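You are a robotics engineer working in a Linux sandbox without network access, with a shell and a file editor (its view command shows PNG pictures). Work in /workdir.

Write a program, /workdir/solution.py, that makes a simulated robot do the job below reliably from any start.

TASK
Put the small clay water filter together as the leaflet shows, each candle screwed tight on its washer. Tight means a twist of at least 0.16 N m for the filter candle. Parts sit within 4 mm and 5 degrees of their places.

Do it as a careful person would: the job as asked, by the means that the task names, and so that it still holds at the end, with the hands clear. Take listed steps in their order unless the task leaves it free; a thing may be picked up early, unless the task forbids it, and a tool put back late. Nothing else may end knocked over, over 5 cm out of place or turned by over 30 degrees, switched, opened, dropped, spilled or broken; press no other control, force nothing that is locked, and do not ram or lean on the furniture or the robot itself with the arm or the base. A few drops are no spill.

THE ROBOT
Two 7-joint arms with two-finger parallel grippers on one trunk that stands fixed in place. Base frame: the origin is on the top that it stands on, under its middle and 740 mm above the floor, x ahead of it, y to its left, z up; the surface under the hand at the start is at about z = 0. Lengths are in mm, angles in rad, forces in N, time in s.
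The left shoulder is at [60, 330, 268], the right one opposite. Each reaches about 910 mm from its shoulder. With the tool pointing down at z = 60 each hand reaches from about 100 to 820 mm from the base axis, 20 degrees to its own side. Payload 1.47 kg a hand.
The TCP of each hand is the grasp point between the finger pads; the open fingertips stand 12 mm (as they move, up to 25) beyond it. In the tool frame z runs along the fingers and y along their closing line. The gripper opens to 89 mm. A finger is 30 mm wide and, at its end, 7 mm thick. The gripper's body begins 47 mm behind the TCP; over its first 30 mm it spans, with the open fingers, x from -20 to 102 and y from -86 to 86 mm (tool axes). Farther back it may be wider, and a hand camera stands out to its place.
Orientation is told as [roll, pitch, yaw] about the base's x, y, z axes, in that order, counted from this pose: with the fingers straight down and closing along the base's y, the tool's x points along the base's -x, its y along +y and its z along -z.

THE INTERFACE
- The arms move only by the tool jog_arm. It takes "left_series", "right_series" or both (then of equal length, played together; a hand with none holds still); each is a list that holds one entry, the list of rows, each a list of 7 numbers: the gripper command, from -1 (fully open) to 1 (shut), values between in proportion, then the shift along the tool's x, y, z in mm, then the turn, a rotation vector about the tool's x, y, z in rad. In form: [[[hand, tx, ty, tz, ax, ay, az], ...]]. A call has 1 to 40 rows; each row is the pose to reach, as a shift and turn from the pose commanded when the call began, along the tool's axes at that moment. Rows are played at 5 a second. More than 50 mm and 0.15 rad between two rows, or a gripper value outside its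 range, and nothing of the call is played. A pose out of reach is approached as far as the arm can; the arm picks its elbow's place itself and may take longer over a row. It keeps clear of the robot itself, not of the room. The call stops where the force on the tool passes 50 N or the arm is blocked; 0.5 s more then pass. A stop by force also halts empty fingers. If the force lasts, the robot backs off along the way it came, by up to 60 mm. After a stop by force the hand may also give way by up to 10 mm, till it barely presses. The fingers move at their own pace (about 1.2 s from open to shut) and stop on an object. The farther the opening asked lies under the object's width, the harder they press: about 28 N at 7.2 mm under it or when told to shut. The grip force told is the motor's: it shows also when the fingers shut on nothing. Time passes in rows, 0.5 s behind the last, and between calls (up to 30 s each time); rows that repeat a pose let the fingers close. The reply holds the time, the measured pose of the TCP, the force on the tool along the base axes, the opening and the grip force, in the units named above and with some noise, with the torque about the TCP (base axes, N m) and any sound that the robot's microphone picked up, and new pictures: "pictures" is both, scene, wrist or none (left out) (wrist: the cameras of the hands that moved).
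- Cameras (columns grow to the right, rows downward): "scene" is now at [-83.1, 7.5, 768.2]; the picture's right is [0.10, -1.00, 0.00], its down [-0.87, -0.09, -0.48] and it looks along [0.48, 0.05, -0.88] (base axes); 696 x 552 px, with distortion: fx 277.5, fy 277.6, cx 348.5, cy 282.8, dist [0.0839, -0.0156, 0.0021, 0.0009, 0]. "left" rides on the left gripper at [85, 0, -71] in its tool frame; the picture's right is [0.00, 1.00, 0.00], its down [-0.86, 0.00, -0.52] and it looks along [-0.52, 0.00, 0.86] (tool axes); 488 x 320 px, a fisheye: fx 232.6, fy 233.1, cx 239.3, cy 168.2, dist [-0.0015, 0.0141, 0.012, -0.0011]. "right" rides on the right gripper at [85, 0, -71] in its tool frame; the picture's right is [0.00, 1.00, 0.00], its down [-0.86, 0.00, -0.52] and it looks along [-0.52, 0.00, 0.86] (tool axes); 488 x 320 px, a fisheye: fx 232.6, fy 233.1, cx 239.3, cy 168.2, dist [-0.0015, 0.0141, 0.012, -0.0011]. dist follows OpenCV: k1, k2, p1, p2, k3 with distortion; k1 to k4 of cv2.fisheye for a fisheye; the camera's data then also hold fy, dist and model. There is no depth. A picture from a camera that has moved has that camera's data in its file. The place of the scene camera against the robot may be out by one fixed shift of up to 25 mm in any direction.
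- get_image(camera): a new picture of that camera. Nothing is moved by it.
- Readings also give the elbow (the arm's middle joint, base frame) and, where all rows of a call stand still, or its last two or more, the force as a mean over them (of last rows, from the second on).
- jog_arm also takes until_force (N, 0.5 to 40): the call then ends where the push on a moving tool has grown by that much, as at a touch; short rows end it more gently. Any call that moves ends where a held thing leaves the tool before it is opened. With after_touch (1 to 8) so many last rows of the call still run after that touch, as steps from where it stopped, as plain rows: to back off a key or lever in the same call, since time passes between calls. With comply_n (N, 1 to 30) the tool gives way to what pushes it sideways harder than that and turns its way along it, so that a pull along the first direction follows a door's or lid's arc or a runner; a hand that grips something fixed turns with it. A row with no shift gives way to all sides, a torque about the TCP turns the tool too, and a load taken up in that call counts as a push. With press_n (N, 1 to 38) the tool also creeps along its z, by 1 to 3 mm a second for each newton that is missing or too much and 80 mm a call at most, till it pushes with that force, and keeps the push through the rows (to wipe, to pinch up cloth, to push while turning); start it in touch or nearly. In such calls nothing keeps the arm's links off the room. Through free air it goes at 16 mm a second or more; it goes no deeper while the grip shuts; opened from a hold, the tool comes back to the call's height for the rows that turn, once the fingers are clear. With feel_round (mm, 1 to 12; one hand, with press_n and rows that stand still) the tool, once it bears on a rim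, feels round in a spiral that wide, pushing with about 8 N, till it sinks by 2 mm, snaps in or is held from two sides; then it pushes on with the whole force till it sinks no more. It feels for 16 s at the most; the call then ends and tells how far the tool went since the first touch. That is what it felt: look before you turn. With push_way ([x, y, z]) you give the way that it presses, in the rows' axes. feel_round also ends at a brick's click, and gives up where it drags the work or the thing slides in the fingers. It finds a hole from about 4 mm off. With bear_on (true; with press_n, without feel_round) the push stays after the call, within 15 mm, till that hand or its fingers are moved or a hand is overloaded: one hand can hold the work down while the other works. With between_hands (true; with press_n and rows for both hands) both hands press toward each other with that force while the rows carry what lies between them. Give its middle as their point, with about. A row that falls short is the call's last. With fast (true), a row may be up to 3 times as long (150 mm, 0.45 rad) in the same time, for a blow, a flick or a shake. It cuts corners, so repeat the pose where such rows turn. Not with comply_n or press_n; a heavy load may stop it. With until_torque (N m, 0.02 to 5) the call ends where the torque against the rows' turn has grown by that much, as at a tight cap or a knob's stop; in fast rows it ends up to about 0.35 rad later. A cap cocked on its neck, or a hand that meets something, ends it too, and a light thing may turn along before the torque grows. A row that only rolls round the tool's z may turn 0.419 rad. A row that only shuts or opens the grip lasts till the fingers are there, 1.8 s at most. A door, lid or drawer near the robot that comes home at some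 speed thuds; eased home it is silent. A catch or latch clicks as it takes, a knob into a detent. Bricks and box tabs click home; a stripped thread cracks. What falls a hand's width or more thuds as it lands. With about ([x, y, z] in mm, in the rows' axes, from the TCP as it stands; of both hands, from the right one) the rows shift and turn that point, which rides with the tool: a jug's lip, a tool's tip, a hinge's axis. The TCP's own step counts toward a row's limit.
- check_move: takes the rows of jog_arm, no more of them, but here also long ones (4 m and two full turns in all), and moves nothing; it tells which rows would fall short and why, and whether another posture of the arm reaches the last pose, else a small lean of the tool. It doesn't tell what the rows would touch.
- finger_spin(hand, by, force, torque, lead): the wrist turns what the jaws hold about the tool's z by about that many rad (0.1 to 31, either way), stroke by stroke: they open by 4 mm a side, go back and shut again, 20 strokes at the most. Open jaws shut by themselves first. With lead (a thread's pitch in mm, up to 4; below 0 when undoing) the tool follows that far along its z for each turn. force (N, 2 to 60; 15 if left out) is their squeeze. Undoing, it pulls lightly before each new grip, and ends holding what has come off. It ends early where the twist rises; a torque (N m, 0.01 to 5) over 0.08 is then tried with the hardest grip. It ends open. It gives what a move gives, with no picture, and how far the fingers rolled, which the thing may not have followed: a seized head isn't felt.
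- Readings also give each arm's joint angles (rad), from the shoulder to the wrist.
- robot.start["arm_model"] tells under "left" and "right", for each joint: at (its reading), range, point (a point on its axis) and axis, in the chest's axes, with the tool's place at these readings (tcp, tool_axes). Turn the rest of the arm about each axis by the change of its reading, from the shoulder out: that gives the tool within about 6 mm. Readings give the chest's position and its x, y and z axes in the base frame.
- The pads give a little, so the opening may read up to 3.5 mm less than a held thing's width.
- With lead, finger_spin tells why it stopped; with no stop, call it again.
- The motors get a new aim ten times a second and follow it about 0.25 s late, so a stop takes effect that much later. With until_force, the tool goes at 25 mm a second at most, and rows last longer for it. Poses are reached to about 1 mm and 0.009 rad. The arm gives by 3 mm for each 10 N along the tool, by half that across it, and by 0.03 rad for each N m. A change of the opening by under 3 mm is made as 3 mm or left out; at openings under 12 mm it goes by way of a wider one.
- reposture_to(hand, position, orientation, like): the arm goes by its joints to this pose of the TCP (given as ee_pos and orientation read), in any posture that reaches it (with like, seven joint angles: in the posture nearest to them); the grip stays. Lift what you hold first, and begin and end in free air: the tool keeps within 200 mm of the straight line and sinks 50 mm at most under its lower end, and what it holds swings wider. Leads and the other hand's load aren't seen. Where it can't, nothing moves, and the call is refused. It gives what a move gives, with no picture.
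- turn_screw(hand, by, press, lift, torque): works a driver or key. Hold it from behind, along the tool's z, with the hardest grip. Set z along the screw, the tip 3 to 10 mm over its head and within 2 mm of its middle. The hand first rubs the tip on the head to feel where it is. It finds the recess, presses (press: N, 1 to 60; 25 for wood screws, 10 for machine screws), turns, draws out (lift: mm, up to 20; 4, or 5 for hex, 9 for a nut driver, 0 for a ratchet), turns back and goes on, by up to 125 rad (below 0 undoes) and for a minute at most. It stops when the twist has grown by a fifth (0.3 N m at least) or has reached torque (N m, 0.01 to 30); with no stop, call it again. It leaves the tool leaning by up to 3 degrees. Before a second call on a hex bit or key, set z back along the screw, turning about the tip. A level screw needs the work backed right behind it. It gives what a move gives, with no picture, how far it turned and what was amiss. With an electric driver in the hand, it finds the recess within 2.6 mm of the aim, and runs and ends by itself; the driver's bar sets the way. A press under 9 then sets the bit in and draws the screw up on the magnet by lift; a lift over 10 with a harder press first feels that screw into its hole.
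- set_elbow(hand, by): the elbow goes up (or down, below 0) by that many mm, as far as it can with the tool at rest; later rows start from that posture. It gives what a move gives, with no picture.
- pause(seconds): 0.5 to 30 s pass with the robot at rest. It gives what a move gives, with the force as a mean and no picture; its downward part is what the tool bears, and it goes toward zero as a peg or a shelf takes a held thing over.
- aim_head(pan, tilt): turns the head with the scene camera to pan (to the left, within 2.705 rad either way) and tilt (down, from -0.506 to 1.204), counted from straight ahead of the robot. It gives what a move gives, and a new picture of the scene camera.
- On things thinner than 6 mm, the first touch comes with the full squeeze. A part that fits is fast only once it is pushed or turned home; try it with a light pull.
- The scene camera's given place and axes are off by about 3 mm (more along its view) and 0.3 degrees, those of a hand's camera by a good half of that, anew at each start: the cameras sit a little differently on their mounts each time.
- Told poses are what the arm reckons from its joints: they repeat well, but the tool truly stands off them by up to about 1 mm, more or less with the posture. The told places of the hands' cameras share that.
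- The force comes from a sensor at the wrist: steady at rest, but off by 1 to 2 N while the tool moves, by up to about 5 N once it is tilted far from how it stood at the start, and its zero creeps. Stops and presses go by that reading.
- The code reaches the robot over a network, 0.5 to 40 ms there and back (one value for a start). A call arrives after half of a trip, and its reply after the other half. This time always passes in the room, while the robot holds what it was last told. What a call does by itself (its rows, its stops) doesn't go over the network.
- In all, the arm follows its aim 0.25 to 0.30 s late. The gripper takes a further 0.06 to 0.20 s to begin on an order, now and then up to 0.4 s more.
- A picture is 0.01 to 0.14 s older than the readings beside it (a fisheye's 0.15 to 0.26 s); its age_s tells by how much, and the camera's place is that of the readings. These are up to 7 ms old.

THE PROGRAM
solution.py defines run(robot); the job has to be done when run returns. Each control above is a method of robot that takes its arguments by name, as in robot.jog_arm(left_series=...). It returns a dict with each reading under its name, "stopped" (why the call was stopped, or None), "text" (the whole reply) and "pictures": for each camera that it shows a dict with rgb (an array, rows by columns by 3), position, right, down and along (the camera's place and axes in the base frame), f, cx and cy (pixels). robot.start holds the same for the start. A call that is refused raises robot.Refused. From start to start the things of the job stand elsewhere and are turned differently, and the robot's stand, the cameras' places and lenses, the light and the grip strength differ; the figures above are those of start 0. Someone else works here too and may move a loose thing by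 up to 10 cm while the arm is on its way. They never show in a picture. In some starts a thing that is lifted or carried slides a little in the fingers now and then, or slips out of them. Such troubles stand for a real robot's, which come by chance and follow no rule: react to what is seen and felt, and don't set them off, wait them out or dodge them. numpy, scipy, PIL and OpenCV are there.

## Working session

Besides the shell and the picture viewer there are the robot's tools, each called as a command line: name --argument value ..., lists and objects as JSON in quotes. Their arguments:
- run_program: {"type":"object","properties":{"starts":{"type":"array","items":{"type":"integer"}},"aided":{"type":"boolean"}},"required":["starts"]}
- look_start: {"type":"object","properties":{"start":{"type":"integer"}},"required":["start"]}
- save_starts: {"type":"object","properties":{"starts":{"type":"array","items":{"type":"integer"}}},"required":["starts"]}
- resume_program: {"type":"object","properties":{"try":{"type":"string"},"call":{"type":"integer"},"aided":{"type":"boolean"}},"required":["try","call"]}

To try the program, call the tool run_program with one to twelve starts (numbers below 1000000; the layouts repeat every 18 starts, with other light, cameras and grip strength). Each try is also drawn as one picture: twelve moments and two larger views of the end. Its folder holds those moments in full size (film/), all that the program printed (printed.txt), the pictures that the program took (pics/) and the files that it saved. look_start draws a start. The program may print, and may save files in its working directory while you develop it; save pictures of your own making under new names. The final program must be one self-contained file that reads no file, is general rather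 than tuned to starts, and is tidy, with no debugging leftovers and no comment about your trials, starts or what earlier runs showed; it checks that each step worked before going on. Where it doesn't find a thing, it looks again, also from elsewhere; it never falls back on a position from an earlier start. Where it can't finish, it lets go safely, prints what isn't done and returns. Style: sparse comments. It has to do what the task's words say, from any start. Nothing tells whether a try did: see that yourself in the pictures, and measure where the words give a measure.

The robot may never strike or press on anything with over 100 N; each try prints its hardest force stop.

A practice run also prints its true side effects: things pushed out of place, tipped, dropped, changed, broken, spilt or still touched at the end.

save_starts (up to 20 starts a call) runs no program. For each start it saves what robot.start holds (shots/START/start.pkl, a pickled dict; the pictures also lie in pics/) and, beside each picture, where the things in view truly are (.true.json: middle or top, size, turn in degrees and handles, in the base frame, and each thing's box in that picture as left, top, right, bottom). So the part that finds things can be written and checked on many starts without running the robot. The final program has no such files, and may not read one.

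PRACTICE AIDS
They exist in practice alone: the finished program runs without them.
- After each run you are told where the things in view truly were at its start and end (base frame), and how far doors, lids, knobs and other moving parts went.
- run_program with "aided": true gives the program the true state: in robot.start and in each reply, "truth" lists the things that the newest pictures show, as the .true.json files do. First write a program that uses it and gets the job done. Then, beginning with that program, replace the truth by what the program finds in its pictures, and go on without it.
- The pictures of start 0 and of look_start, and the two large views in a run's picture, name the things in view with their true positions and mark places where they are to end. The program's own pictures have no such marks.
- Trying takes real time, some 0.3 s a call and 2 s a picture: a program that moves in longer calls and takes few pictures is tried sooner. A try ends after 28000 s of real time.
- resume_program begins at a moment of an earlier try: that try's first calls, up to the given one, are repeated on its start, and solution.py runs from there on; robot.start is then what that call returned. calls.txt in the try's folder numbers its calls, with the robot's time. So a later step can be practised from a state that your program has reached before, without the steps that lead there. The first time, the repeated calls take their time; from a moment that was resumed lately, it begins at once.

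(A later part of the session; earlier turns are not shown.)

```bash
cd /workdir && cat src/d_cell.py
```

```text
# ---------------------------------------------------------------- finding, taking and putting down

COUNTS = {"lower pot": 1, "upper pot": 1, "lid": 1, "plate": 1, "ring": 1, "washer": 3, "candle": 3}
RACK_TOP = 19.0

Grip = collections.namedtuple("Grip", "radius height lean opening squeeze width release")
GRIPS = {
    "plate": Grip(82.0, 39.5, 0.0, 28, 0, 4.5, 24),
    "washer": Grip(0.0, 23.0, 0.0, 48, 27, 31.7, 46),
    "candle": Grip(0.0, 80.0, 0.0, 57, 0, 44, 56),
    "ring": Grip(73.8, 23.5, 0.0, 32, 4, 11.5, 22),
    "upper pot": Grip(78.6, 110.0, 0.16, 40, 0, 9.5, 26),
    "lid": Grip(0.0, 52.0, 0.0, 56, 0, 28, 50),
}


def axial_grasps(thing, board):
    """Grasps along a thing's axis, round its middle or across its wall: TCP positions, tool axes and costs."""
    grip, frame = GRIPS[thing.kind], swing(UP, thing.axis) if thing.tilt > 3 else np.eye(3)
    sways = (0, 0.18, -0.18, 0.35, -0.35) if thing.kind == "washer" else (0,)
    around, flip, sway = np.transpose(list(itertools.product(fan(24), (-1, 1) if grip.radius else (1,), sways)))
    out, lift = heading(around + bearing(board.axes[0])), grip.height - thing.height / 2
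    square = frame @ turn(np.cross(out, UP) * grip.lean) @ turn((bearing(out) + flip * np.pi / 2)[:, None] * UP) @ FINGERS_DOWN
    R = square @ turn(sway[:, None] * [0, 1, 0])
    p = thing.middle + (out * grip.radius + UP * lift) @ frame.T + lift * (square - R)[:, :, 2] + 20 * sway[:, None] * R[:, :, 0]
    # The washers' slat and the ring's sticks run along the board.
    beside_rack = {"washer": np.cos(around), "ring": np.sin(2 * around)}.get(thing.kind, 0 * around)
    return p, R, 12 * np.abs(beside_rack) + 3 * np.abs(sway)


def candle_grasps(candle):
    """Grasps across a candle; the cheap ones are near its blue end and leave the white end to the other hand."""
    tilt, yaw, flip, height = np.transpose(list(itertools.product(np.radians(np.arange(0.1, 50, 6.2)), fan(24), (1, -1), (30, 45, 62))))
    z = heading(yaw + bearing(candle.axis)) * np.sin(tilt)[:, None] - UP * np.cos(tilt)[:, None]
    y = unit(np.cross(z, candle.axis)) * flip[:, None]
    x, slant = np.cross(y, z), degrees_between(z, -candle.axis)
    height = np.clip(height, np.interp(slant, [0, 35, 70], [69, 55, 25]), np.interp(slant, [110, 145, 180], [66, 35, 22]))
    # The fingertips go this far past the candle's axis without touching what it lies on.
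    past = np.minimum(12.4, (20 - 35.5 * np.abs(y[:, 2]) - 15 * np.abs(x[:, 2])) / -z[:, 2])
    p = candle.p + height[:, None] * candle.axis + (past - fingertip(44))[:, None] * z
    cost = np.degrees(tilt) / 15 + 6 * np.abs(y[:, 2]) + 0.5 * (x @ candle.axis < 0)
    cost += np.where(passable(height, slant), np.maximum(0, 85 - slant) / 10, 7)
    keep = past > 4
    return p[keep], np.stack([x, y, z], -1)[keep], cost[keep]


def passable(height, slant):
    """Whether a candle gripped at that height, that many degrees off its axis, leaves room for the other hand."""
    return (height < 37) & (slant > 68)


def resting(kind, spot):
    """The ways that such a thing can rest with its middle over the spot."""
    upright = Thing(kind, spot)
    if kind != "candle":
        return [upright]
    lying = [Thing(kind, spot + UP * upright.radius - way * upright.height / 2, swing(UP, way)) for way in heading(fan(12))]
    return [upright, Thing(kind, spot + UP * upright.height, FINGERS_DOWN)] + lying


def in_jaws(expected, pose):
    """A prior for a held thing: the jaws fix its place and slope along their closing line, and it may slide otherwise."""
    before, grip = expected.seen_from(pose), GRIPS[expected.kind]

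    def prior(thing):
        now = thing.seen_from(pose)
        if grip.radius:
            spot = expected.p + expected.R @ (before.R.T @ (fingertip(grip.width) * UP / 2 - before.p))
            slid = pose[1].T @ (thing.p + thing.R @ expected.R.T @ (spot - expected.p) - spot)
            return np.r_[slid / [3, 0.7, 2], (now.axis - before.axis) / [0.1, 0.05, 1]]
        slid = now.middle - before.middle
        return np.r_[slid[[0, 2]] / [5, 2], now.middle[1] / 0.3, now.axis[1] / 0.01, (now.axis - before.axis) / 0.08]
    return prior


class Cell:
    """The robot, what it knows of the things before it, and how it takes and puts down any of them."""

    def __init__(self, robot):
        self.robot, self.reply = robot, robot.start
        self.board = self.leaflet = self.tap = self.anchor = self.screwer = None
        self.things, self.mounted, self.studs_seen, self.snags = [], [], [], []
        self.arms = [Arm(self, hand) for hand in HANDS]

    def the(self, kind):
        return next(t for t in self.things if t.kind == kind)

    def loose(self, kind):
        return [t for t in self.things if t.kind == kind and t not in self.mounted]

    def standing(self):
        """Everything that isn't in a hand."""
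        found = [t for t in self.things if all(t is not arm.held for arm in self.arms)]
        if self.tap is not None:
            pot = self.the("lower pot")
            found.append(Balls([pot.p + self.tap * r + UP * h for r, h in ((100, 45), (122, 45), (122, 66), (140, 70))], 20))
        return found + [self.leaflet] * bool(self.leaflet)

    def obstacles(self):
        return self.standing() + [self.board] * bool(self.board)

    def occluders(self, thing):
        return [o for o in self.standing() if o is not thing] + [a.carried for a in self.arms if a.held not in (None, thing)]

    def use(self, arm):
        arm.other.park()
        return arm

    # ---- looking

    def area(self, centre=None, radius=800):
        def cells(step):
            spots = grid(self.board.centre if centre is None else centre, radius, step)
            return spots[self.board.inset(spots) > -260]
        return cells

    def levels(self, kind):
        return [RACK_TOP - 2] if kind in ("washer", "ring") else [0.0, BOARD_TOP] if kind == "candle" else [BOARD_TOP]

    def sweep(self, stations, distance=430):
        """Pictures of these places on and round the board, each by the nearer arm."""
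        views = []
        for arm in self.arms[::-1]:
            for spot in stations:
                if norm(arm.chain.shoulder - spot) < 60 + min(norm(a.chain.shoulder - spot) for a in self.arms):
                    with contextlib.suppress(Blocked):
                        views.append(self.use(arm).view(spot + 60 * heading(fan(4)), distance))
        return views

    def find_missing(self, views, kinds, area=None):
        for kind in kinds:
            missing = COUNTS[kind] - sum(t.kind == kind for t in self.things)
            if missing:
                known = self.standing() + [arm.chain.pedestal for arm in self.arms]
                self.things += detect(kind, missing, views, area or self.area(), self.levels(kind), known)

    def lacks(self, kinds):
        return [kind for kind in kinds if sum(t.kind == kind for t in self.things) < COUNTS[kind]]

    def hunt(self, kinds):
        """Looks all over the board and round it till nothing of these kinds is missing."""
        for across, distance in ((0, 430), (-170, 340), (170, 340), (-280, 400), (280, 400)):
            if self.lacks(kinds):
                stations = [self.board.point(along, across) for along in range(-440, 600, 200)]
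                self.find_missing(self.sweep(stations, distance), kinds)
        if self.lacks(kinds):
            raise Failed(f"can't find the {self.lacks(kinds)[0]}")

    def survey(self):
        for arm in self.arms:
            arm.park()
        views = [View(self.robot.get_image(camera="scene")["pictures"]["scene"])]
        for pan in (0.5, -0.5, None):
            self.board = find_board(views)
            if self.board or pan is None:
                break
            views.append(View(self.robot.aim_head(pan=pan, tilt=1.0)["pictures"]["scene"]))
        if not self.board:
            raise Failed("can't find the board")
        self.leaflet = find_leaflet(views, self.board)
        views = self.sweep([self.board.point(along, 0) for along in (-330, -110, 110, 330, 520)])
        self.board = find_board(views) or self.board
        self.leaflet = find_leaflet(views, self.board) or self.leaflet
        large = ["lower pot", "upper pot", "lid", "plate"]
        self.find_missing(views, large)
        self.hunt(large)
        self.tap = find_tap(self.the("lower pot"), views)
        for arm in self.arms[::-1]:
            thing = max(self.the("plate"), self.the("lid"), key=lambda t: t.p[1] * arm.chain.shoulder[1])
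            self.observe(self.use(arm), thing)
            self.calibrate(arm, thing, self.board.level(thing.p))
        for thing in self.things:
            self.measure(thing, [v for v in views if norm(v.camera()[0] - thing.middle) < 560], loosely=True)
        self.find_missing(views, COUNTS)
        for thing in self.things:
            self.settle(thing)

    def settle(self, thing):
        """Takes a thing that seems to rest nearly flat on the table, the board or its rack to do so exactly."""
        levels = np.array([self.board.level(thing.middle)] + [RACK_TOP] * (thing.kind in ("washer", "ring")))
        lying = abs(thing.axis[2]) < 0.7
        axis = unit(flat(thing.axis)) if lying else UP * np.sign(thing.axis[2])
        errors = thing.middle[2] - levels - (thing.radius if lying else thing.height / 2)
        error = errors[np.abs(errors).argmin()]
        if abs(error) < 4 and degrees_between(axis, thing.axis) < (2.5 if lying else 5):
            thing.p, thing.R = thing.middle - UP * error - axis * thing.height / 2, swing(thing.axis, axis) @ thing.R

    def calibrate(self, arm, thing, level):
        """Finds how the hand's camera truly sits, from pictures all round a thing that lies flat at that level."""
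        facing, before = bearing(thing.p - arm.chain.shoulder) + np.pi, arm.mount
        views = [arm.view(thing.skin(), distance, slant, (), self.occluders(thing), facing + way + np.array([-0.25, 0, 0.25]))
                 for way, distance, slant in ((2.3, 200, 25), (0.8, 300, 15), (-0.8, 200, 25), (-2.3, 300, 15))]
        trial = Thing(thing.kind, flat(thing.p) + UP * level, turn(UP * bearing(thing.R[:, 0])))
        prior = near(trial, 30, 0.5, 0.3)
        if self.match(trial, thing, views, prior, calibrate=True) < 0.75:
            arm.mount = before
            raise Failed(f"can't check the {arm.hand} camera on the {thing.kind}")
        self.shift(thing, trial)

    def match(self, trial, thing, views, prior, calibrate=False):
        """Fits a copy of the thing to the views."""
        occluders = self.occluders(thing)
        if thing.kind != "plate":
            return fit(trial, views, prior, occluders, (16, 9, 5, 3, 2), calibrate=calibrate)
        free = [i for i, stud in enumerate(thing.studs) if all(t.gap(stud) > 0 for t in self.mounted if t.kind == "candle")]
        quality, self.studs_seen = fit_plate(trial, views, prior, occluders, free, calibrate)
        return quality

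    def measure(self, thing, views, loosely=False):
        """Updates the thing from the views; tells whether they show it about where it was."""
        trial = thing.copy()
        prior = near(thing, 30, 6, 5 if thing.kind == "candle" else 3) if loosely else near(thing, 30, 0.7, 0.4)
        if not views or self.match(trial, thing, views, prior) < 0.6 or likeness(trial, views, self.occluders(thing)) < 0.4:
            return False
        self.shift(thing, trial)
        return True

    def confirm(self, thing, views):
        return self.measure(thing, views) or self.measure(thing, views, loosely=True)

    def shift(self, thing, to):
        """Takes note of a thing's new pose; what is mounted on the plate goes with it."""
        for rider in self.mounted if thing.kind == "plate" else ():
            if rider.radius < 30:
                moved = rider.seen_from((thing.p, thing.R)).carried_to((to.p, to.R))
                rider.p, rider.R = moved.p, moved.R
        thing.p, thing.R = to.p.copy(), to.R.copy()

    def picture(self, arm, thing, slant=0.0, unlike=()):
        return arm.view(thing.skin(), 165 + 1.1 * thing.radius, slant, unlike, self.occluders(thing))

    def observe(self, arm, thing):
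        """Looks at the thing, and for it if it isn't where it was; returns the views that show it."""
        views = [self.picture(arm, thing)]
        if self.confirm(thing, views):
            return views
        views = [arm.view(thing.middle + 90 * heading(fan(6)), 340)]
        views.append(arm.view(thing.middle + 90 * heading(fan(6)), 340, 20, views))
        levels = {*self.levels(thing.kind), self.board.level(thing.p), 0.0}
        if self.mounted:
            levels.add(self.the("plate").at(PLATE_FLOOR)[2])
        for found in detect(thing.kind, 1, views, self.area(thing.middle, 220), levels, self.occluders(thing)):
            self.shift(thing, found)
            views = [self.picture(arm, thing)]
            if self.measure(thing, views, loosely=True):
                self.settle(thing)
                return views
        raise Lost(thing)

    def check_load(self, arm, needed=True):
        """Measures how the thing lies in the hand; returns the view."""
        view, thing = arm.look(), arm.held
        self.check_grip(arm)
        p, R = arm.pose
        slides = [(0, 0, 0), (0, 8, 0), (0, 0, 0.25), (0, 0, -0.25), (8, 0, 0), (-8, 0, 0), (0, 15, 0), (0, 0, 0.55), (0, 0, -0.55)]
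        best = 0.0, None
        for x, z, pitch in slides:
            pivot = p + R[:, 2] * 12
            trial = arm.carried.seen_from((pivot, R)).carried_to((pivot + R @ [x, 0, z], R @ turn([0, pitch, 0])))
            quality = fit(trial, [view], in_jaws(trial, arm.pose), self.occluders(thing), (14, 8, 5, 3, 2))
            if quality > best[0] + 0.1:
                best = quality, trial
            if quality > 0.7:
                break
        if best[0] > 0.45:
            arm.load = best[1].seen_from(arm.pose)
        elif needed:
            raise Askew(f"can't make out the {thing.kind} in the hand")
        return view

    def check_grip(self, arm):
        if arm.held and arm.width < GRIPS[arm.held.kind].width - 3.5:
            thing = arm.held
            arm.held = arm.load = None
            raise Failed(f"the {thing.kind} slipped out of the hand")

    # ---- handling

    def plan_grasp(self, arm, thing):
        """The best free grasp, and the posture to approach it from."""
        across = thing.kind == "candle" and thing.tilt > 25
        if thing.tilt > 40 and not across:
            raise Failed(f"the {thing.kind} has fallen over")
        p, R, cost = candle_grasps(thing) if across else axial_grasps(thing, self.board)
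        i, q = arm.approach(p, R, cost, -75 * R[:, :, 2], GRIPS[thing.kind].opening)
        return p[i], R[i], q

    def pick(self, arm, thing):
        grip = GRIPS[thing.kind]
        self.plan_grasp(arm, thing)
        arm.set_opening(grip.opening)
        views = self.observe(arm, thing)
        for _ in range(3):
            p, R, q = self.plan_grasp(arm, thing)
            arm.travel(q)
            planned = thing.copy()
            views.append(arm.look())
            if not self.confirm(thing, views):
                views = self.observe(arm, thing)
            elif norm(thing.middle - planned.middle) < 5 and degrees_between(thing.axis, planned.axis) < 5:
                break
        else:
            raise Failed(f"the {thing.kind} won't stay put")
        self.settle(thing)
        correction = swing(planned.axis, thing.axis)
        p, R = thing.middle + correction @ (p - planned.middle), correction @ R
        arm.line(p - 45 * R[:, 2], R, settle=0)
        self.grasp(arm, thing, p, R)
        arm.held, arm.load = thing, thing.seen_from(arm.pose)
        arm.rise()
        self.check_grip(arm)

    def grasp(self, arm, thing, p, R):
        """Goes the last way to the thing and shuts on it."""
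        grip = GRIPS[thing.kind]
        if not arm.line(p, R, step=5, until_force=4):
            short = norm(arm.pose[0] - p)
            arm.shift(-R[:, 2] * (1.5 if short < 5 else 50))
            if short >= 5:
                raise Failed(f"the hand met something on its way to the {thing.kind}")
        arm.set_opening(grip.squeeze)
        if abs(arm.width - grip.width) > 3.5:
            arm.set_opening(grip.opening)
            arm.shift(-50 * R[:, 2])
            raise Failed(f"the grasp missed the {thing.kind}")

    def hand_over(self, giver):
        """Passes a candle to the other hand, which takes it by its white end; returns that arm."""
        taker, candle, wide = self.use(giver).other, giver.held, 66
        axis = unit(UP + unit(taker.chain.shoulder - giver.chain.shoulder))
        spots = [Thing("candle", (x, y, 270), swing(UP, axis)) for x in (360, 440) for y in (-40, 40)]
        p, R, _ = self.holding(giver, spots, fan(24))
        giver.go(p, R, degrees_between(R[:, :, 2], -UP) / 10)
        self.check_load(giver, needed=False)
        taker.set_opening(wide)
        p, R, cost = axial_grasps(giver.carried, self.board)
        i, q = taker.approach(p, R, cost + 2 * (1 - np.abs(R[:, :, 1] @ giver.pose[1][:, 1])), -60 * R[:, :, 2], wide)
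        taker.travel(q)
        self.grasp(taker, candle, p[i], R[i])
        taker.held, taker.load = candle, giver.carried.seen_from(taker.pose)
        giver.held = giver.load = None
        giver.set_opening(wide)
        giver.shift(-60 * giver.aim[1][:, 2], step=15)
        self.check_grip(taker)
        return self.use(taker)

    @staticmethod
    def holding(arm, seats, spins):
        """The tool poses that put the load in each of the seats, turned about its axis by each of the spins."""
        index = np.repeat(np.arange(len(seats)), len(spins))
        R = np.vstack([seat.R @ turn(spins[:, None] * UP) @ arm.load.R.T for seat in seats])
        return np.array([seat.p for seat in seats])[index] - R @ arm.load.p, R, index

    def hover(self, arm, seats, rise, spins=fan(24), cost=0.0, q_cost=None):
        """Carries the load to that high over the best of the seats, ready to go down; returns that seat."""
        p, R, index = self.holding(arm, seats, spins)
        lean = degrees_between(R[:, :, 2], -UP)
        keep = np.flatnonzero(lean < lean.min() + 25)
        cost = np.broadcast_to(cost, len(seats))[index] + lean / 15
        i, q = arm.approach(p[keep], R[keep], cost[keep], UP * rise, GRIPS[arm.load.kind].release, q_cost)
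        arm.travel(q)
        return seats[index[keep[i]]]

    def align(self, arm, seat, height, tolerance=0.4):
        """Holds the load that high over the seat, with their axes alike."""
        R = swing(arm.carried.axis, seat.axis) @ arm.pose[1]
        if not arm.line(seat.p + UP * height - R @ arm.load.p, R, step=5, until_force=5):
            arm.shift(UP * 10)
            raise Failed(f"the {seat.kind} met something on its way down")
        arm.trim(arm.load.p, seat.p, tolerance)

    def lower(self, arm, seat, enough, force=3.0, beyond=3.0):
        """Lowers the load till it bears; tells whether it is then less than enough over the seat."""
        for _ in range(2):
            arm.shift(UP * (seat.p[2] - beyond - arm.carried.p[2]), step=2, until_force=force)
            self.check_grip(arm)
            if arm.carried.p[2] - seat.p[2] < enough:
                return True
        return False

    def let_go(self, arm, back=45):
        thing = arm.held
        self.shift(thing, arm.carried)
        arm.held = arm.load = None
        arm.set_opening(GRIPS[thing.kind].release)
        arm.shift(-back * arm.aim[1][:, 2], step=15)
        if arm.room(arm.q)[0] < 15:
            arm.rise(0)

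    def set_aside(self, arm):
        """Puts the load down on a free part of the board."""
        thing = arm.held
        reach = max(thing.radius, thing.height / 2)
        spots = grid(self.board.centre, 460, 15) + UP * BOARD_TOP
        gap, far = self.elbow_room(spots) - reach, [norm(flat(spots - a.chain.shoulder), axis=1) for a in self.arms]
        cost = np.maximum(0, 50 - gap) / 10 + np.maximum(0, np.abs(np.subtract(far, 430)) - 120).sum(0) / 40
        cost += np.maximum(0, 70 - self.board.inset(spots)) / 20
        best = peaks(spots, np.where((gap > 8) & (self.board.inset(spots) > reach), 100 - cost, 0), 40, 12)
        if not best:
            raise Blocked(f"no room to put the {thing.kind} down")
        seats, costs = zip(*[(seat, cost[i]) for i in best for seat in resting(thing.kind, spots[i])])
        seat = self.hover(arm, seats, 60, cost=costs)
        self.snags.append(seat.middle * [1, 1, 0] + UP * BOARD_TOP)
        self.check_load(arm, needed=False)
        self.align(arm, seat, 10, 3)
        if not self.lower(arm, seat, 6, beyond=12):
            arm.shift(UP * 20)
            raise Failed(f"the {thing.kind} came down on something")
        self.snags.pop()
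        self.let_go(arm, 60)
        self.settle(thing)

    def elbow_room(self, spots):
        """How far places on the board are from other things, and from the room that a hand needs at a washer."""
        gaps = [o.gap(spots + UP * h) for o in self.standing() for h in (10, 50, 90)]
        gaps += [norm(flat(spots - t.p), axis=-1) - (50 if t.kind == "washer" else t.radius)
                 for t in self.standing() if isinstance(t, Thing)]
        return np.min(gaps + [norm(spots - snag, axis=-1) for snag in self.snags], 0)
```

```bash
cd /workdir && cat src/e_steps.py dev/harness.py
```

```text
# ---------------------------------------------------------------- the leaflet's steps

PITCH, TIGHT = 2.0, 0.3
PLATE_SEAT, WASHER_SQUASHED, RING_THICK = 137.0, 3.5, 4.5


class Job(Cell):

    def attempt(self, step, tries=7):
        for failures in range(1, tries):
            try:
                return step()
            except Failed as failure:
                print(f"{failure}; trying again")
                self.recover(failure, failures)
        return step()

    def recover(self, failure, failures):
        for arm in self.arms:
            with contextlib.suppress(Failed):
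                self.check_grip(arm)
            if arm.room(arm.q)[0] < 15:
                with contextlib.suppress(Failed):
                    arm.rise(0)
            if arm.held and (isinstance(failure, (Askew, Blocked)) or failures % 3 == 0):
                with contextlib.suppress(Failed):
                    self.set_aside(arm)
        if isinstance(failure, Lost):
            self.things.remove(failure.thing)

    def fetch(self, kind, suits=lambda arm, thing: True):
        """Takes a loose thing of the kind, unless one is in a hand already; returns the arm."""
        for arm in self.arms:
            if arm.held and arm.held.kind == kind:
                return arm
            if arm.held:
                self.set_aside(arm)
        if not self.loose(kind):
            self.hunt([kind])
        return self.pick_any(sorted(self.loose(kind), key=lambda thing: norm(thing.p - self.the("lower pot").p)), suits)

    def pick_any(self, things, suits=lambda arm, thing: True):
        """Takes the first of the things that a hand can get at, with a hand that suits it if it can; returns the arm."""
        choices = [(arm, thing) for thing in things for arm in self.arms if arm.distance(thing) < 880]
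        choices.sort(key=lambda pair: (not suits(*pair), pair[0].distance(pair[1]) > pair[0].other.distance(pair[1])))
        for arm, thing in choices:
            with contextlib.suppress(Blocked):
                self.pick(self.use(arm), thing)
                return arm
        raise Failed(f"no hand can get at the {things[0].kind}")

    def inspect(self, arm, thing):
        """Two slanting views of a thing from different sides."""
        views = [self.picture(arm, thing, 40)]
        return views + [self.picture(arm, thing, 40, views)]

    def secure_candles(self):
        """Candles that lie on the board's very edge may roll off, so they are moved farther in."""
        for _ in range(8):
            for arm in self.arms:
                if arm.held:
                    self.set_aside(arm)
            risky = [c for c in self.loose("candle") if c.tilt > 25 and c.middle[2] > 31 and self.board.inset(c.middle) < 18]
            if risky:
                self.pick_any(sorted(risky, key=lambda candle: self.board.inset(candle.middle)))
            elif self.lacks(["candle"]):
                self.hunt(["candle"])
            else:
                return
        raise Failed("the candles won't stay on the board")

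    # ---- plate

    def place_plate(self):
        arm = self.fetch("plate")
        plate, pot = arm.held, self.the("lower pot")
        self.observe(arm, pot)
        seat = Thing("plate", flat(pot.middle) + UP * (BOARD_TOP + PLATE_SEAT))
        self.hover(arm, [seat], 45, spins=bearing(-self.tap) + PLATE_LEAD + fan(3))
        self.check_load(arm)
        self.align(arm, seat, 14)
        if not self.lower(arm, seat, 3.5):
            arm.shift(UP * 20)
            raise Failed("the plate doesn't go into the pot's mouth")
        self.let_go(arm)
        self.shift(plate, Thing("plate", flat(plate.p) + UP * seat.p[2], turn(UP * bearing(plate.R[:, 0]))))
        if not self.measure(plate, self.inspect(arm, plate), loosely=True):
            raise Failed("the plate isn't on the pot")
        if plate.tilt > 2 or norm(plate.p - seat.p) > 5:
            raise Failed("the plate sits askew")
        self.shift(plate, Thing("plate", flat(plate.p) + UP * seat.p[2], turn(UP * bearing(plate.R[:, 0]))))
        self.mounted.append(plate)

    def sight_stud(self, arm, stud):
        """Measures the plate with this stud in sight; returns the views."""
        plate, views = self.the("plate"), []
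        for _ in range(3):
            top = plate.studs[stud] + UP
            views.append(arm.view(top + 6 * heading(fan(4)), 170, 10, views, self.occluders(plate)))
            if self.measure(plate, views[-1:]) and stud in self.studs_seen:
                return views[-1:]
        self.observe(arm, plate)
        raise Failed("can't see the stud")

    # ---- washers

    def place_washer(self, stud):
        arm = self.fetch("washer")
        washer, plate = arm.held, self.the("plate")
        views = self.sight_stud(arm, stud)
        self.hover(arm, [Thing("washer", plate.studs[stud] - UP * STUD_LENGTH)], 55)
        self.measure(plate, views + [self.check_load(arm)])
        seat = Thing("washer", plate.studs[stud] - UP * STUD_LENGTH)
        if not self.feel_on(arm, seat, STUD_LENGTH, 9):
            raise Failed("the washer doesn't go onto its stud")
        self.let_go(arm)
        self.shift(washer, seat)
        if not self.measure(washer, [arm.look(), self.picture(arm, washer)], loosely=True):
            raise Failed("the washer isn't on its stud")
        if washer.tilt > 6 or norm(washer.p - seat.p) > 3:
            raise Failed("the washer sits askew")
        self.mounted.append(washer)

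    def feel_on(self, arm, seat, length, enough):
        """Lowers the load over a stud that stands so high over the seat, trying a little aside where it catches."""
        for aside in np.vstack([np.zeros(3), 0.9 * heading(fan(6)), 1.9 * heading(fan(8))]):
            self.align(arm, Thing(seat.kind, seat.p + aside), length + 3, 0.25)
            if self.lower(arm, seat, enough):
                return True
            arm.shift(UP * (seat.p[2] + length + 3 - arm.carried.p[2]))
            self.check_load(arm)
        arm.shift(UP * 30)
        return False

    # ---- candles

    def fetch_candle(self, stud):
        """Gets a candle, held by its white end, into a hand that reaches over the stud; returns that arm."""
        over = self.the("plate").studs[stud] + UP * 190
        able = [arm for arm in self.arms if len(arm.chain.postures(np.tile(over, (4, 1)), down(fan(4)[:, None]))[0])]
        for _ in range(4):
            arm = self.fetch("candle", lambda a, candle: (a.other if candle.tilt > 25 else a) in able and a.distance(candle) < 620)
            slant, height = degrees_between(arm.load.axis, -UP), (UP * 11 - arm.load.p) @ arm.load.axis
            if slant < 12 and arm in able:
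                return arm
            if passable(height, slant) and arm.other in able:
                return self.hand_over(arm)
            self.set_aside(arm)
        raise Failed("can't get a candle into the right grip")

    def mount_candle(self, stud):
        arm, plate = self.fetch_candle(stud), self.the("plate")
        candle, views = arm.held, self.sight_stud(arm, stud)
        seat = Thing("candle", plate.studs[stud] - UP * STUD_ENTRY)
        self.hover(arm, [seat], 105, q_cost=lambda q: np.abs(arm.roll_room(1, q) - 5))
        self.measure(plate, views + [self.check_load(arm)])
        if degrees_between(arm.load.axis, -UP) > 5:
            raise Askew("the candle has slid in the fingers")
        seat = Thing("candle", plate.studs[stud] - UP * STUD_ENTRY)
        if not self.feel_on(arm, seat, STUD_ENTRY, 3.0):
            raise Failed("the candle doesn't go onto its stud")
        self.screw(arm)
        self.anchor, self.screwer = arm.carried.p, arm
        self.let_go(arm, 50)
        self.shift(candle, Thing("candle", plate.studs[stud] - UP * (STUD_LENGTH - WASHER_SQUASHED)))
        self.mounted.append(candle)

    def screw(self, arm):
        """Turns the held candle in, stroke by stroke, and tightens it against the wrist's torque reading."""
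        candle, turned, slack = arm.held, 0.0, arm.twisting()
        while turned < 40:
            if arm.roll_room(1) < 0.7:
                self.regrip(arm)
            before, slow = arm.pose[1], turned > 16
            stroke = min(arm.roll_room(1), 2.3 if slow else max(16.1 - turned, 0.5))
            free = arm.twist(stroke, arm.carried.p, PITCH, 0.06 if slow else 0.145, until_torque=0.08)
            turned += stroke if free else wrap(bearing(before[:, 0]) - bearing(arm.pose[1][:, 0]) - stroke / 2) + stroke / 2
            self.check_grip(arm)
            if not free:
                break
        for _ in range(25):
            if arm.roll_room(1) < 0.1:
                self.regrip(arm)
            if arm.twisting() - slack > TIGHT:
                return
            arm.twist(0.035, arm.carried.p, PITCH, 0.035)
        raise Failed(f"the {candle.kind} doesn't tighten")

    def regrip(self, arm):
        candle = arm.carried
        arm.set_opening(GRIPS["candle"].release)
        arm.line(flat(candle.p) + UP * arm.aim[0][2], down(bearing(-arm.aim[1][:, 0])), settle=0)
        arm.twist(-arm.roll_room(-1), arm.aim[0], 0, 0.4)
        arm.trim(np.zeros(3), candle.p)
        arm.set_opening(0)
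        arm.load = Thing("candle", flat(arm.pose[0]) + UP * candle.p[2]).seen_from(arm.pose)

    def centre_plate(self):
        """Tightening shifts and turns the plate; the last candle serves as a handle to bring it back."""
        arm, plate, pot, handle = self.use(self.screwer), self.the("plate"), self.the("lower pot"), self.mounted[-1]
        for tries_left in (2, 1, 0):
            views = self.inspect(arm, plate)
            if not (self.measure(plate, views) and self.measure(pot, views)):
                self.observe(arm, plate)
                raise Failed("can't make out how the plate sits")
            lag = bearing(self.anchor - plate.p) - bearing(handle.p - plate.p)
            self.shift(plate, Thing("plate", plate.p, turn(UP * lag) @ plate.R))
            # It is turned clockwise only, the way that keeps the candle tight.
            excess = max(0.0, (bearing(plate.R[:, 0]) - bearing(-self.tap) + 0.06) % (2 * np.pi / 3) - 0.06)
            if norm(flat(pot.p - plate.p)) < 1 and excess < 0.05 or not tries_left:
                return
            goal = Thing("plate", flat(pot.p) + UP * plate.p[2], turn(-UP * excess) @ plate.R)
            p, R, cost = axial_grasps(handle, self.board)
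            i, q = arm.approach(p, R, cost, UP * 55, GRIPS["candle"].release, lambda q: np.abs(arm.roll_room(1, q) - 4))
            arm.travel(q)
            if not arm.line(p[i], R[i], step=5, until_force=4):
                raise Failed("the hand met something on its way to the candle")
            arm.set_opening(0)
            (p, R), poses = arm.aim, []
            for k in np.linspace(0, 1, 4 + int(excess / 0.04))[1:]:
                spin = turn(-UP * excess * k)
                poses.append((plate.p + (goal.p - plate.p) * k + spin @ (p - plate.p), spin @ R))
            arm.play(poses + poses[-1:])
            self.shift(plate, goal)
            self.anchor = arm.pose[0]
            arm.set_opening(GRIPS["candle"].release)
            arm.rise(50)

    # ---- sealing ring

    def place_ring(self):
        arm = self.fetch("ring")
        ring, plate = arm.held, self.the("plate")
        views = self.observe(arm, plate)
        # The fingers don't fit between the candles and the rim, so the ring is let go just over the rim.
        for drop in range(22, 50, 3):
            with contextlib.suppress(Blocked):
                self.hover(arm, [Thing("ring", plate.at(PLATE_FLOOR + drop))], 115 - drop, spins=fan(72))
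                break
        else:
            raise Blocked("no room for the ring")
        self.check_load(arm)
        self.align(arm, Thing("ring", plate.at(PLATE_FLOOR)), drop + 2)
        self.measure(plate, views + [self.check_load(arm)])
        self.align(arm, Thing("ring", plate.at(PLATE_FLOOR)), drop, 0.25)
        self.let_go(arm)
        for _ in range(4):
            self.find_ring(arm, ring)
            if ring.tilt < 2.5 and norm(ring.p - plate.at(PLATE_FLOOR)) < 3.5:
                self.mounted.append(ring)
                return
            self.nudge_ring(arm, ring)
        raise Failed("the ring doesn't lie on the plate's floor")

    def find_ring(self, arm, ring):
        plate = self.the("plate")
        self.shift(ring, Thing("ring", plate.at(PLATE_FLOOR)))
        views = [self.picture(arm, ring, 25)]
        views.append(self.picture(arm, ring, 25, views))
        trials = [Thing("ring", plate.at(PLATE_FLOOR + 9), turn(0.115 * way)) for way in heading(fan(6))]
        trials = [ring.copy()] + trials + [Thing("ring", plate.at(plate.height))]
        best = 0.0, None
        for trial in trials:
            best = max(best, (fit(trial, views, near(trial, 10, 6, 4), self.occluders(ring)), trial), key=lambda pair: pair[0])
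            if best[0] > 0.85:
                break
        if best[0] < 0.55:
            raise Failed("the ring isn't in the plate")
        self.shift(ring, best[1])

    def nudge_ring(self, arm, ring):
        """Pushes the side of the ring that hangs on the rim inward, with the edge of the shut fingers."""
        plate = self.the("plate")
        out = unit(flat(-ring.axis if ring.tilt > 2.5 else ring.p - plate.p))
        start = plate.at(plate.height + 1.5 + fingertip(0)) + out * (plate.radius + 15 + 6)
        arm.set_opening(0)
        arm.travel(arm.approach(start[None], down(bearing(-out))[None], np.zeros(1), UP * 60, 0)[1])
        if arm.line(start, down(bearing(-out)), step=5, until_force=4):
            arm.shift(-out * (plate.radius + 6 - ring.radius + 0.5), step=1, until_force=3)
        arm.shift(out * 5)
        arm.rise(50)

    # ---- upper pot and lid

    def stack(self, kind, base, height, rise, entry):
        """Sets a thing of the kind on the base, whose rim stands entry over the seat."""
        arm = self.fetch(kind)
        thing = arm.held
        self.observe(arm, base)
        seat = Thing(kind, base.at(height))
        self.hover(arm, [seat], rise)
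        self.check_load(arm)
        if rise > entry + 40:
            self.align(arm, seat, rise - 5)
            self.align(arm, seat, entry + 8)
            self.check_load(arm)
        self.align(arm, seat, entry + 4)
        if not self.lower(arm, seat, 3.5, force=4, beyond=5):
            arm.shift(UP * 25)
            raise Failed(f"the {kind} doesn't go home")
        self.let_go(arm)
        self.shift(thing, seat)
        if not self.measure(thing, self.inspect(arm, thing), loosely=True):
            raise Failed(f"the {kind} isn't in its place")
        if thing.tilt > 3 or norm(thing.p - seat.p) > 4:
            raise Failed(f"the {kind} sits askew")
        self.shift(thing, Thing(kind, flat(thing.p) + UP * seat.p[2]))
        self.mounted.append(thing)

    def place_upper_pot(self):
        plate = self.the("plate")
        self.stack("upper pot", plate, PLATE_FLOOR + RING_THICK, 112, plate.height - PLATE_FLOOR - RING_THICK)

    def place_lid(self):
        pot = self.the("upper pot")
        self.stack("lid", pot, pot.height - LID_SPIGOT, 45, LID_SPIGOT)

    def withdraw(self):
        for arm in self.arms:
            with contextlib.suppress(Failed):
                if arm.held:
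                    self.set_aside(arm)
            with contextlib.suppress(Failed):
                arm.park()


def run(robot):
    job = Job(robot)
    steps = [("finding the parts", job.survey), ("securing the candles", job.secure_candles), ("the plate", job.place_plate)]
    steps += [(f"washer {stud + 1}", functools.partial(job.place_washer, stud)) for stud in range(3)]
    steps += [(f"candle {stud + 1}", functools.partial(job.mount_candle, stud)) for stud in range(3)]
    steps += [("centring the plate", job.centre_plate), ("the sealing ring", job.place_ring),
              ("the upper pot", job.place_upper_pot), ("the lid", job.place_lid)]
    for done, (_, step) in enumerate(steps):
        try:
            job.attempt(step)
        except Failed as failure:
            print(f"Stopped: {failure}. Not done: {', '.join(name for name, _ in steps[done:])}.")
            break
    else:
        print("The filter is put together.")
    job.withdraw()


# ======== DEV HARNESS (not in the final program)
import pickle, time, os, sys, traceback
np.set_printoptions(precision=1, suppress=True, linewidth=220)
_KIND={'candle plate':'plate','rubber washer':'washer','sealing ring':'ring','upper clay pot':'upper pot','clay lid':'lid','filter candle':'candle','lower clay pot':'lower pot'}
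BUDGET=1100; FAILS=4
class _S: n=0; depth=0; f=None; truth=[]; npic=0; cell=None; cpu=0; fails=0
def _log(*a):
    _S.f.write(f'{_S.n:4d} '+' '*_S.depth+' '.join(str(x) for x in a)+'\n'); _S.f.flush()
def _terr(t):
    best=None
    for x in _S.truth:
        if _KIND.get(x['name'])==t.kind and 'centre' in x:
            c=np.array(x['centre'],float)
            if t.kind=='lower pot': c=c-31*heading(np.radians(x['yaw']-90))
            if best is None or norm(t.middle-c)<norm(best[0]): best=(t.middle-c,x['tilt'],x['yaw'])
    return '' if best is None else f' err{best[0]} tt{best[1]} ty{best[2]}'
def _d(x):
    if isinstance(x,Thing): return f'<{x.kind} {x.middle} tilt {x.tilt:.1f}>'
    if isinstance(x,Arm): return x.hand[0].upper()
    if isinstance(x,View): return f'v{x.no}'
    if isinstance(x,(list,tuple)): return '['+','.join(_d(y) for y in x[:4 if x and isinstance(x[0],View) else 1])+']'
    if isinstance(x,np.ndarray): return str(x) if x.size<=7 else f'a{x.shape}'
    if isinstance(x,float): return f'{x:.3g}'
    return getattr(x,'__name__',None) or (str(x)[:40] if not isinstance(x,functools.partial) else x.func.__name__)
class _Robot:
    def __init__(s,r): s.r=r; s.start=r.start; s.Refused=r.Refused
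    def __getattr__(s,name):
        def call(**k):
            _S.n+=1
            if _S.n>BUDGET or _S.fails>FAILS: raise RuntimeError('dev budget')
            rep=getattr(s.r,name)(**k)
            if rep.get('truth'): _S.truth=rep['truth']
            h=k.get('hand') or ('left' if 'left_series' in k else 'right' if 'right_series' in k else None)
            if h:
                opt={a:b for a,b in k.items() if a.startswith('until')}
                _log(f"  . {name[:3]} {h[0]} t{rep['time_s']:.0f}",np.array(rep[h+'_ee_pos']),'w',rep[h+'_gripper_width'],'g',rep[h+'_grasp_force'],'F',np.array(rep[h+'_contact_force']),'Mz',rep[h+'_moment'][2],f"q7 {rep[h+'_joint angles'][6]:.2f}",opt or '',('STOP '+rep['stopped'][:70]) if rep['stopped'] else '',rep.get('heard') or '')
            elif rep.get('heard'): _log('  . heard',rep['heard'])
            return rep
        return call
_vinit=View.__init__
def _view_init(s,picture,arm=None):
    _vinit(s,picture,arm); s.no=_S.npic; _S.npic+=1
    c=_S.cell
    pickle.dump({'pic':picture,'hand':arm and arm.hand,'pose':s.pose,'eye':arm and (arm.eye,arm.eye_axes),'width':arm and arm.width,'mount':arm and arm.mount.copy(),'truth':_S.truth,
      'things':[(t.kind,t.p.copy(),t.R.copy()) for t in c.things if not(arm and t is arm.held)],'load':arm and arm.load and (arm.load.kind,arm.load.p,arm.load.R),'leaflet':c.leaflet and (c.leaflet.p,c.leaflet.yaw)},open(f'v{s.no:03d}.pkl','wb'))
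View.__init__=_view_init
def _wrap(cls,name,after=None,enter=True):
    f=getattr(cls,name)
    @functools.wraps(f)
    def g(s,*a,**k):
        if name=='check_load': _S.qs=[]
        if name=='recover': _S.fails+=1
        if enter: _log('>',name,*[_d(x) for x in a])
        _S.depth+=1
        try: r=f(s,*a,**k)
        except Failed as e:
            _S.depth-=1; _log('!',name,type(e).__name__,e); raise
        _S.depth-=1
        if after: _log('=',name,after(s,r,*a))
        return r
    setattr(cls,name,g)
_fit=fit
def fit(*a,**k):
    _S.q=q=_fit(*a,**k); _S.qs=getattr(_S,'qs',[])[-8:]+[q]; return q
_wrap(Cell,'measure',lambda s,r,t,v,*a:f"{r} q{_S.q:.2f} {_d(v)} {_d(t)}{_terr(t)}"+(f' yaw {np.degrees(bearing(t.R[:,0])):.1f} {s.studs_seen}' if t.kind=='plate' else ''),False)
_wrap(Cell,'check_load',lambda s,r,a,*x:f"q{_S.qs[0]:.2f}/{max(_S.qs):.2f} {_d(r)} mid {a.load.middle} axis {a.load.axis*57.3}{_terr(a.carried)}",False)
_wrap(Cell,'calibrate',lambda s,r,a,*x:f"q{_S.q:.2f} {a.mount*[1,1,1,573,573,573]}")
_wrap(Cell,'lower',lambda s,r,a,seat,*x:f"{r} off {a.carried.p-seat.p}",False)
_wrap(Cell,'find_missing',lambda s,r,*a:' '.join(_d(t) for t in s.things),False)
_wrap(Arm,'approach',lambda s,r,p,R,c,*a:f"{p[r[0]]} z{R[r[0]][:,2]*10} x{R[r[0]][:,0]*10} cost {c[r[0]]:.1f} q{r[1]}",False)
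_wrap(Arm,'twisting',lambda s,r:f'{r:.3f}',False)
for _n in 'pick hover align let_go observe hunt set_aside hand_over'.split(): _wrap(Cell,_n)
for _n in 'secure_candles place_plate place_washer mount_candle screw centre_plate place_ring nudge_ring stack recover withdraw'.split(): _wrap(Job,_n)
_wrap(Job,'find_ring',lambda s,r,a,t:f'q{_S.q:.2f} {_d(t)}{_terr(t)}',False)
def _state(job):
    ix=lambda t:job.things.index(t)
    return dict(things=[(t.kind,t.p,t.R) for t in job.things],mounted=[ix(t) for t in job.mounted],board=job.board and (job.board.centre,bearing(job.board.axes[0])),
      leaflet=job.leaflet and (job.leaflet.p,job.leaflet.yaw),rest={k:v for k,v in job.__dict__.items() if isinstance(v,(np.ndarray,float,int))},
      screwer=job.screwer and job.arms.index(job.screwer),arms=[dict(mount=a.mount,aim=a.aim,opening=a.opening) for a in job.arms],reply={k:v for k,v in job.reply.items() if k not in('pictures','truth')},n=_S.n,npic=_S.npic)
_attempt=Job.attempt
def _att(s,step,*a,**k):
    if _S.depth or getattr(_S,'inside',0): return _attempt(s,step,*a,**k)
    _S.step+=1
    if _S.step<_S.first or _S.step>LAST: return
    pickle.dump(_state(s),open(f'state{_S.step}.pkl','wb')); _log('#### step',_S.step,'call',_S.n,f'cpu {time.process_time():.0f}')
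    _S.inside=1
    try: return _attempt(s,step,*a,**k)
    finally: _S.inside=0
Job.attempt=_att
_jinit=Job.__init__
def _ji(s,robot):
    if RESUME:
        robot.start=pickle.load(open(f'/workdir/runs/{RESUME[0]}/start.pkl','rb'))
    pickle.dump(robot.start,open('start.pkl','wb'))
    _jinit(s,robot); _S.cell=s; _S.step=-1; _S.first=0
    if RESUME:
        d=pickle.load(open(f'/workdir/runs/{RESUME[0]}/state{RESUME[1]}.pkl','rb')); _S.first=RESUME[1]; _S.n=d['n']; _S.npic=d['npic']
        s.things=[Thing(*t) for t in d['things']]; s.mounted=[s.things[i] for i in d['mounted']]; s.board=Board(*d['board']); s.leaflet=d['leaflet'] and Leaflet(*d['leaflet'])
        s.__dict__.update(d['rest']); s.reply=d['reply']; s.screwer=None if d.get('screwer') is None else s.arms[d['screwer']]
        for a,x in zip(s.arms,d['arms']): a.__dict__.update(x)
Job.__init__=_ji
_run=run
def run(robot):
    _S.f=open('log.txt','w')
    try: _run(_Robot(robot))
    except Exception: _log(traceback.format_exc()); print(traceback.format_exc()[-(30 if "dev budget" in traceback.format_exc() else 600):])
    _log('#### end',f'cpu {time.process_time():.0f}')
```

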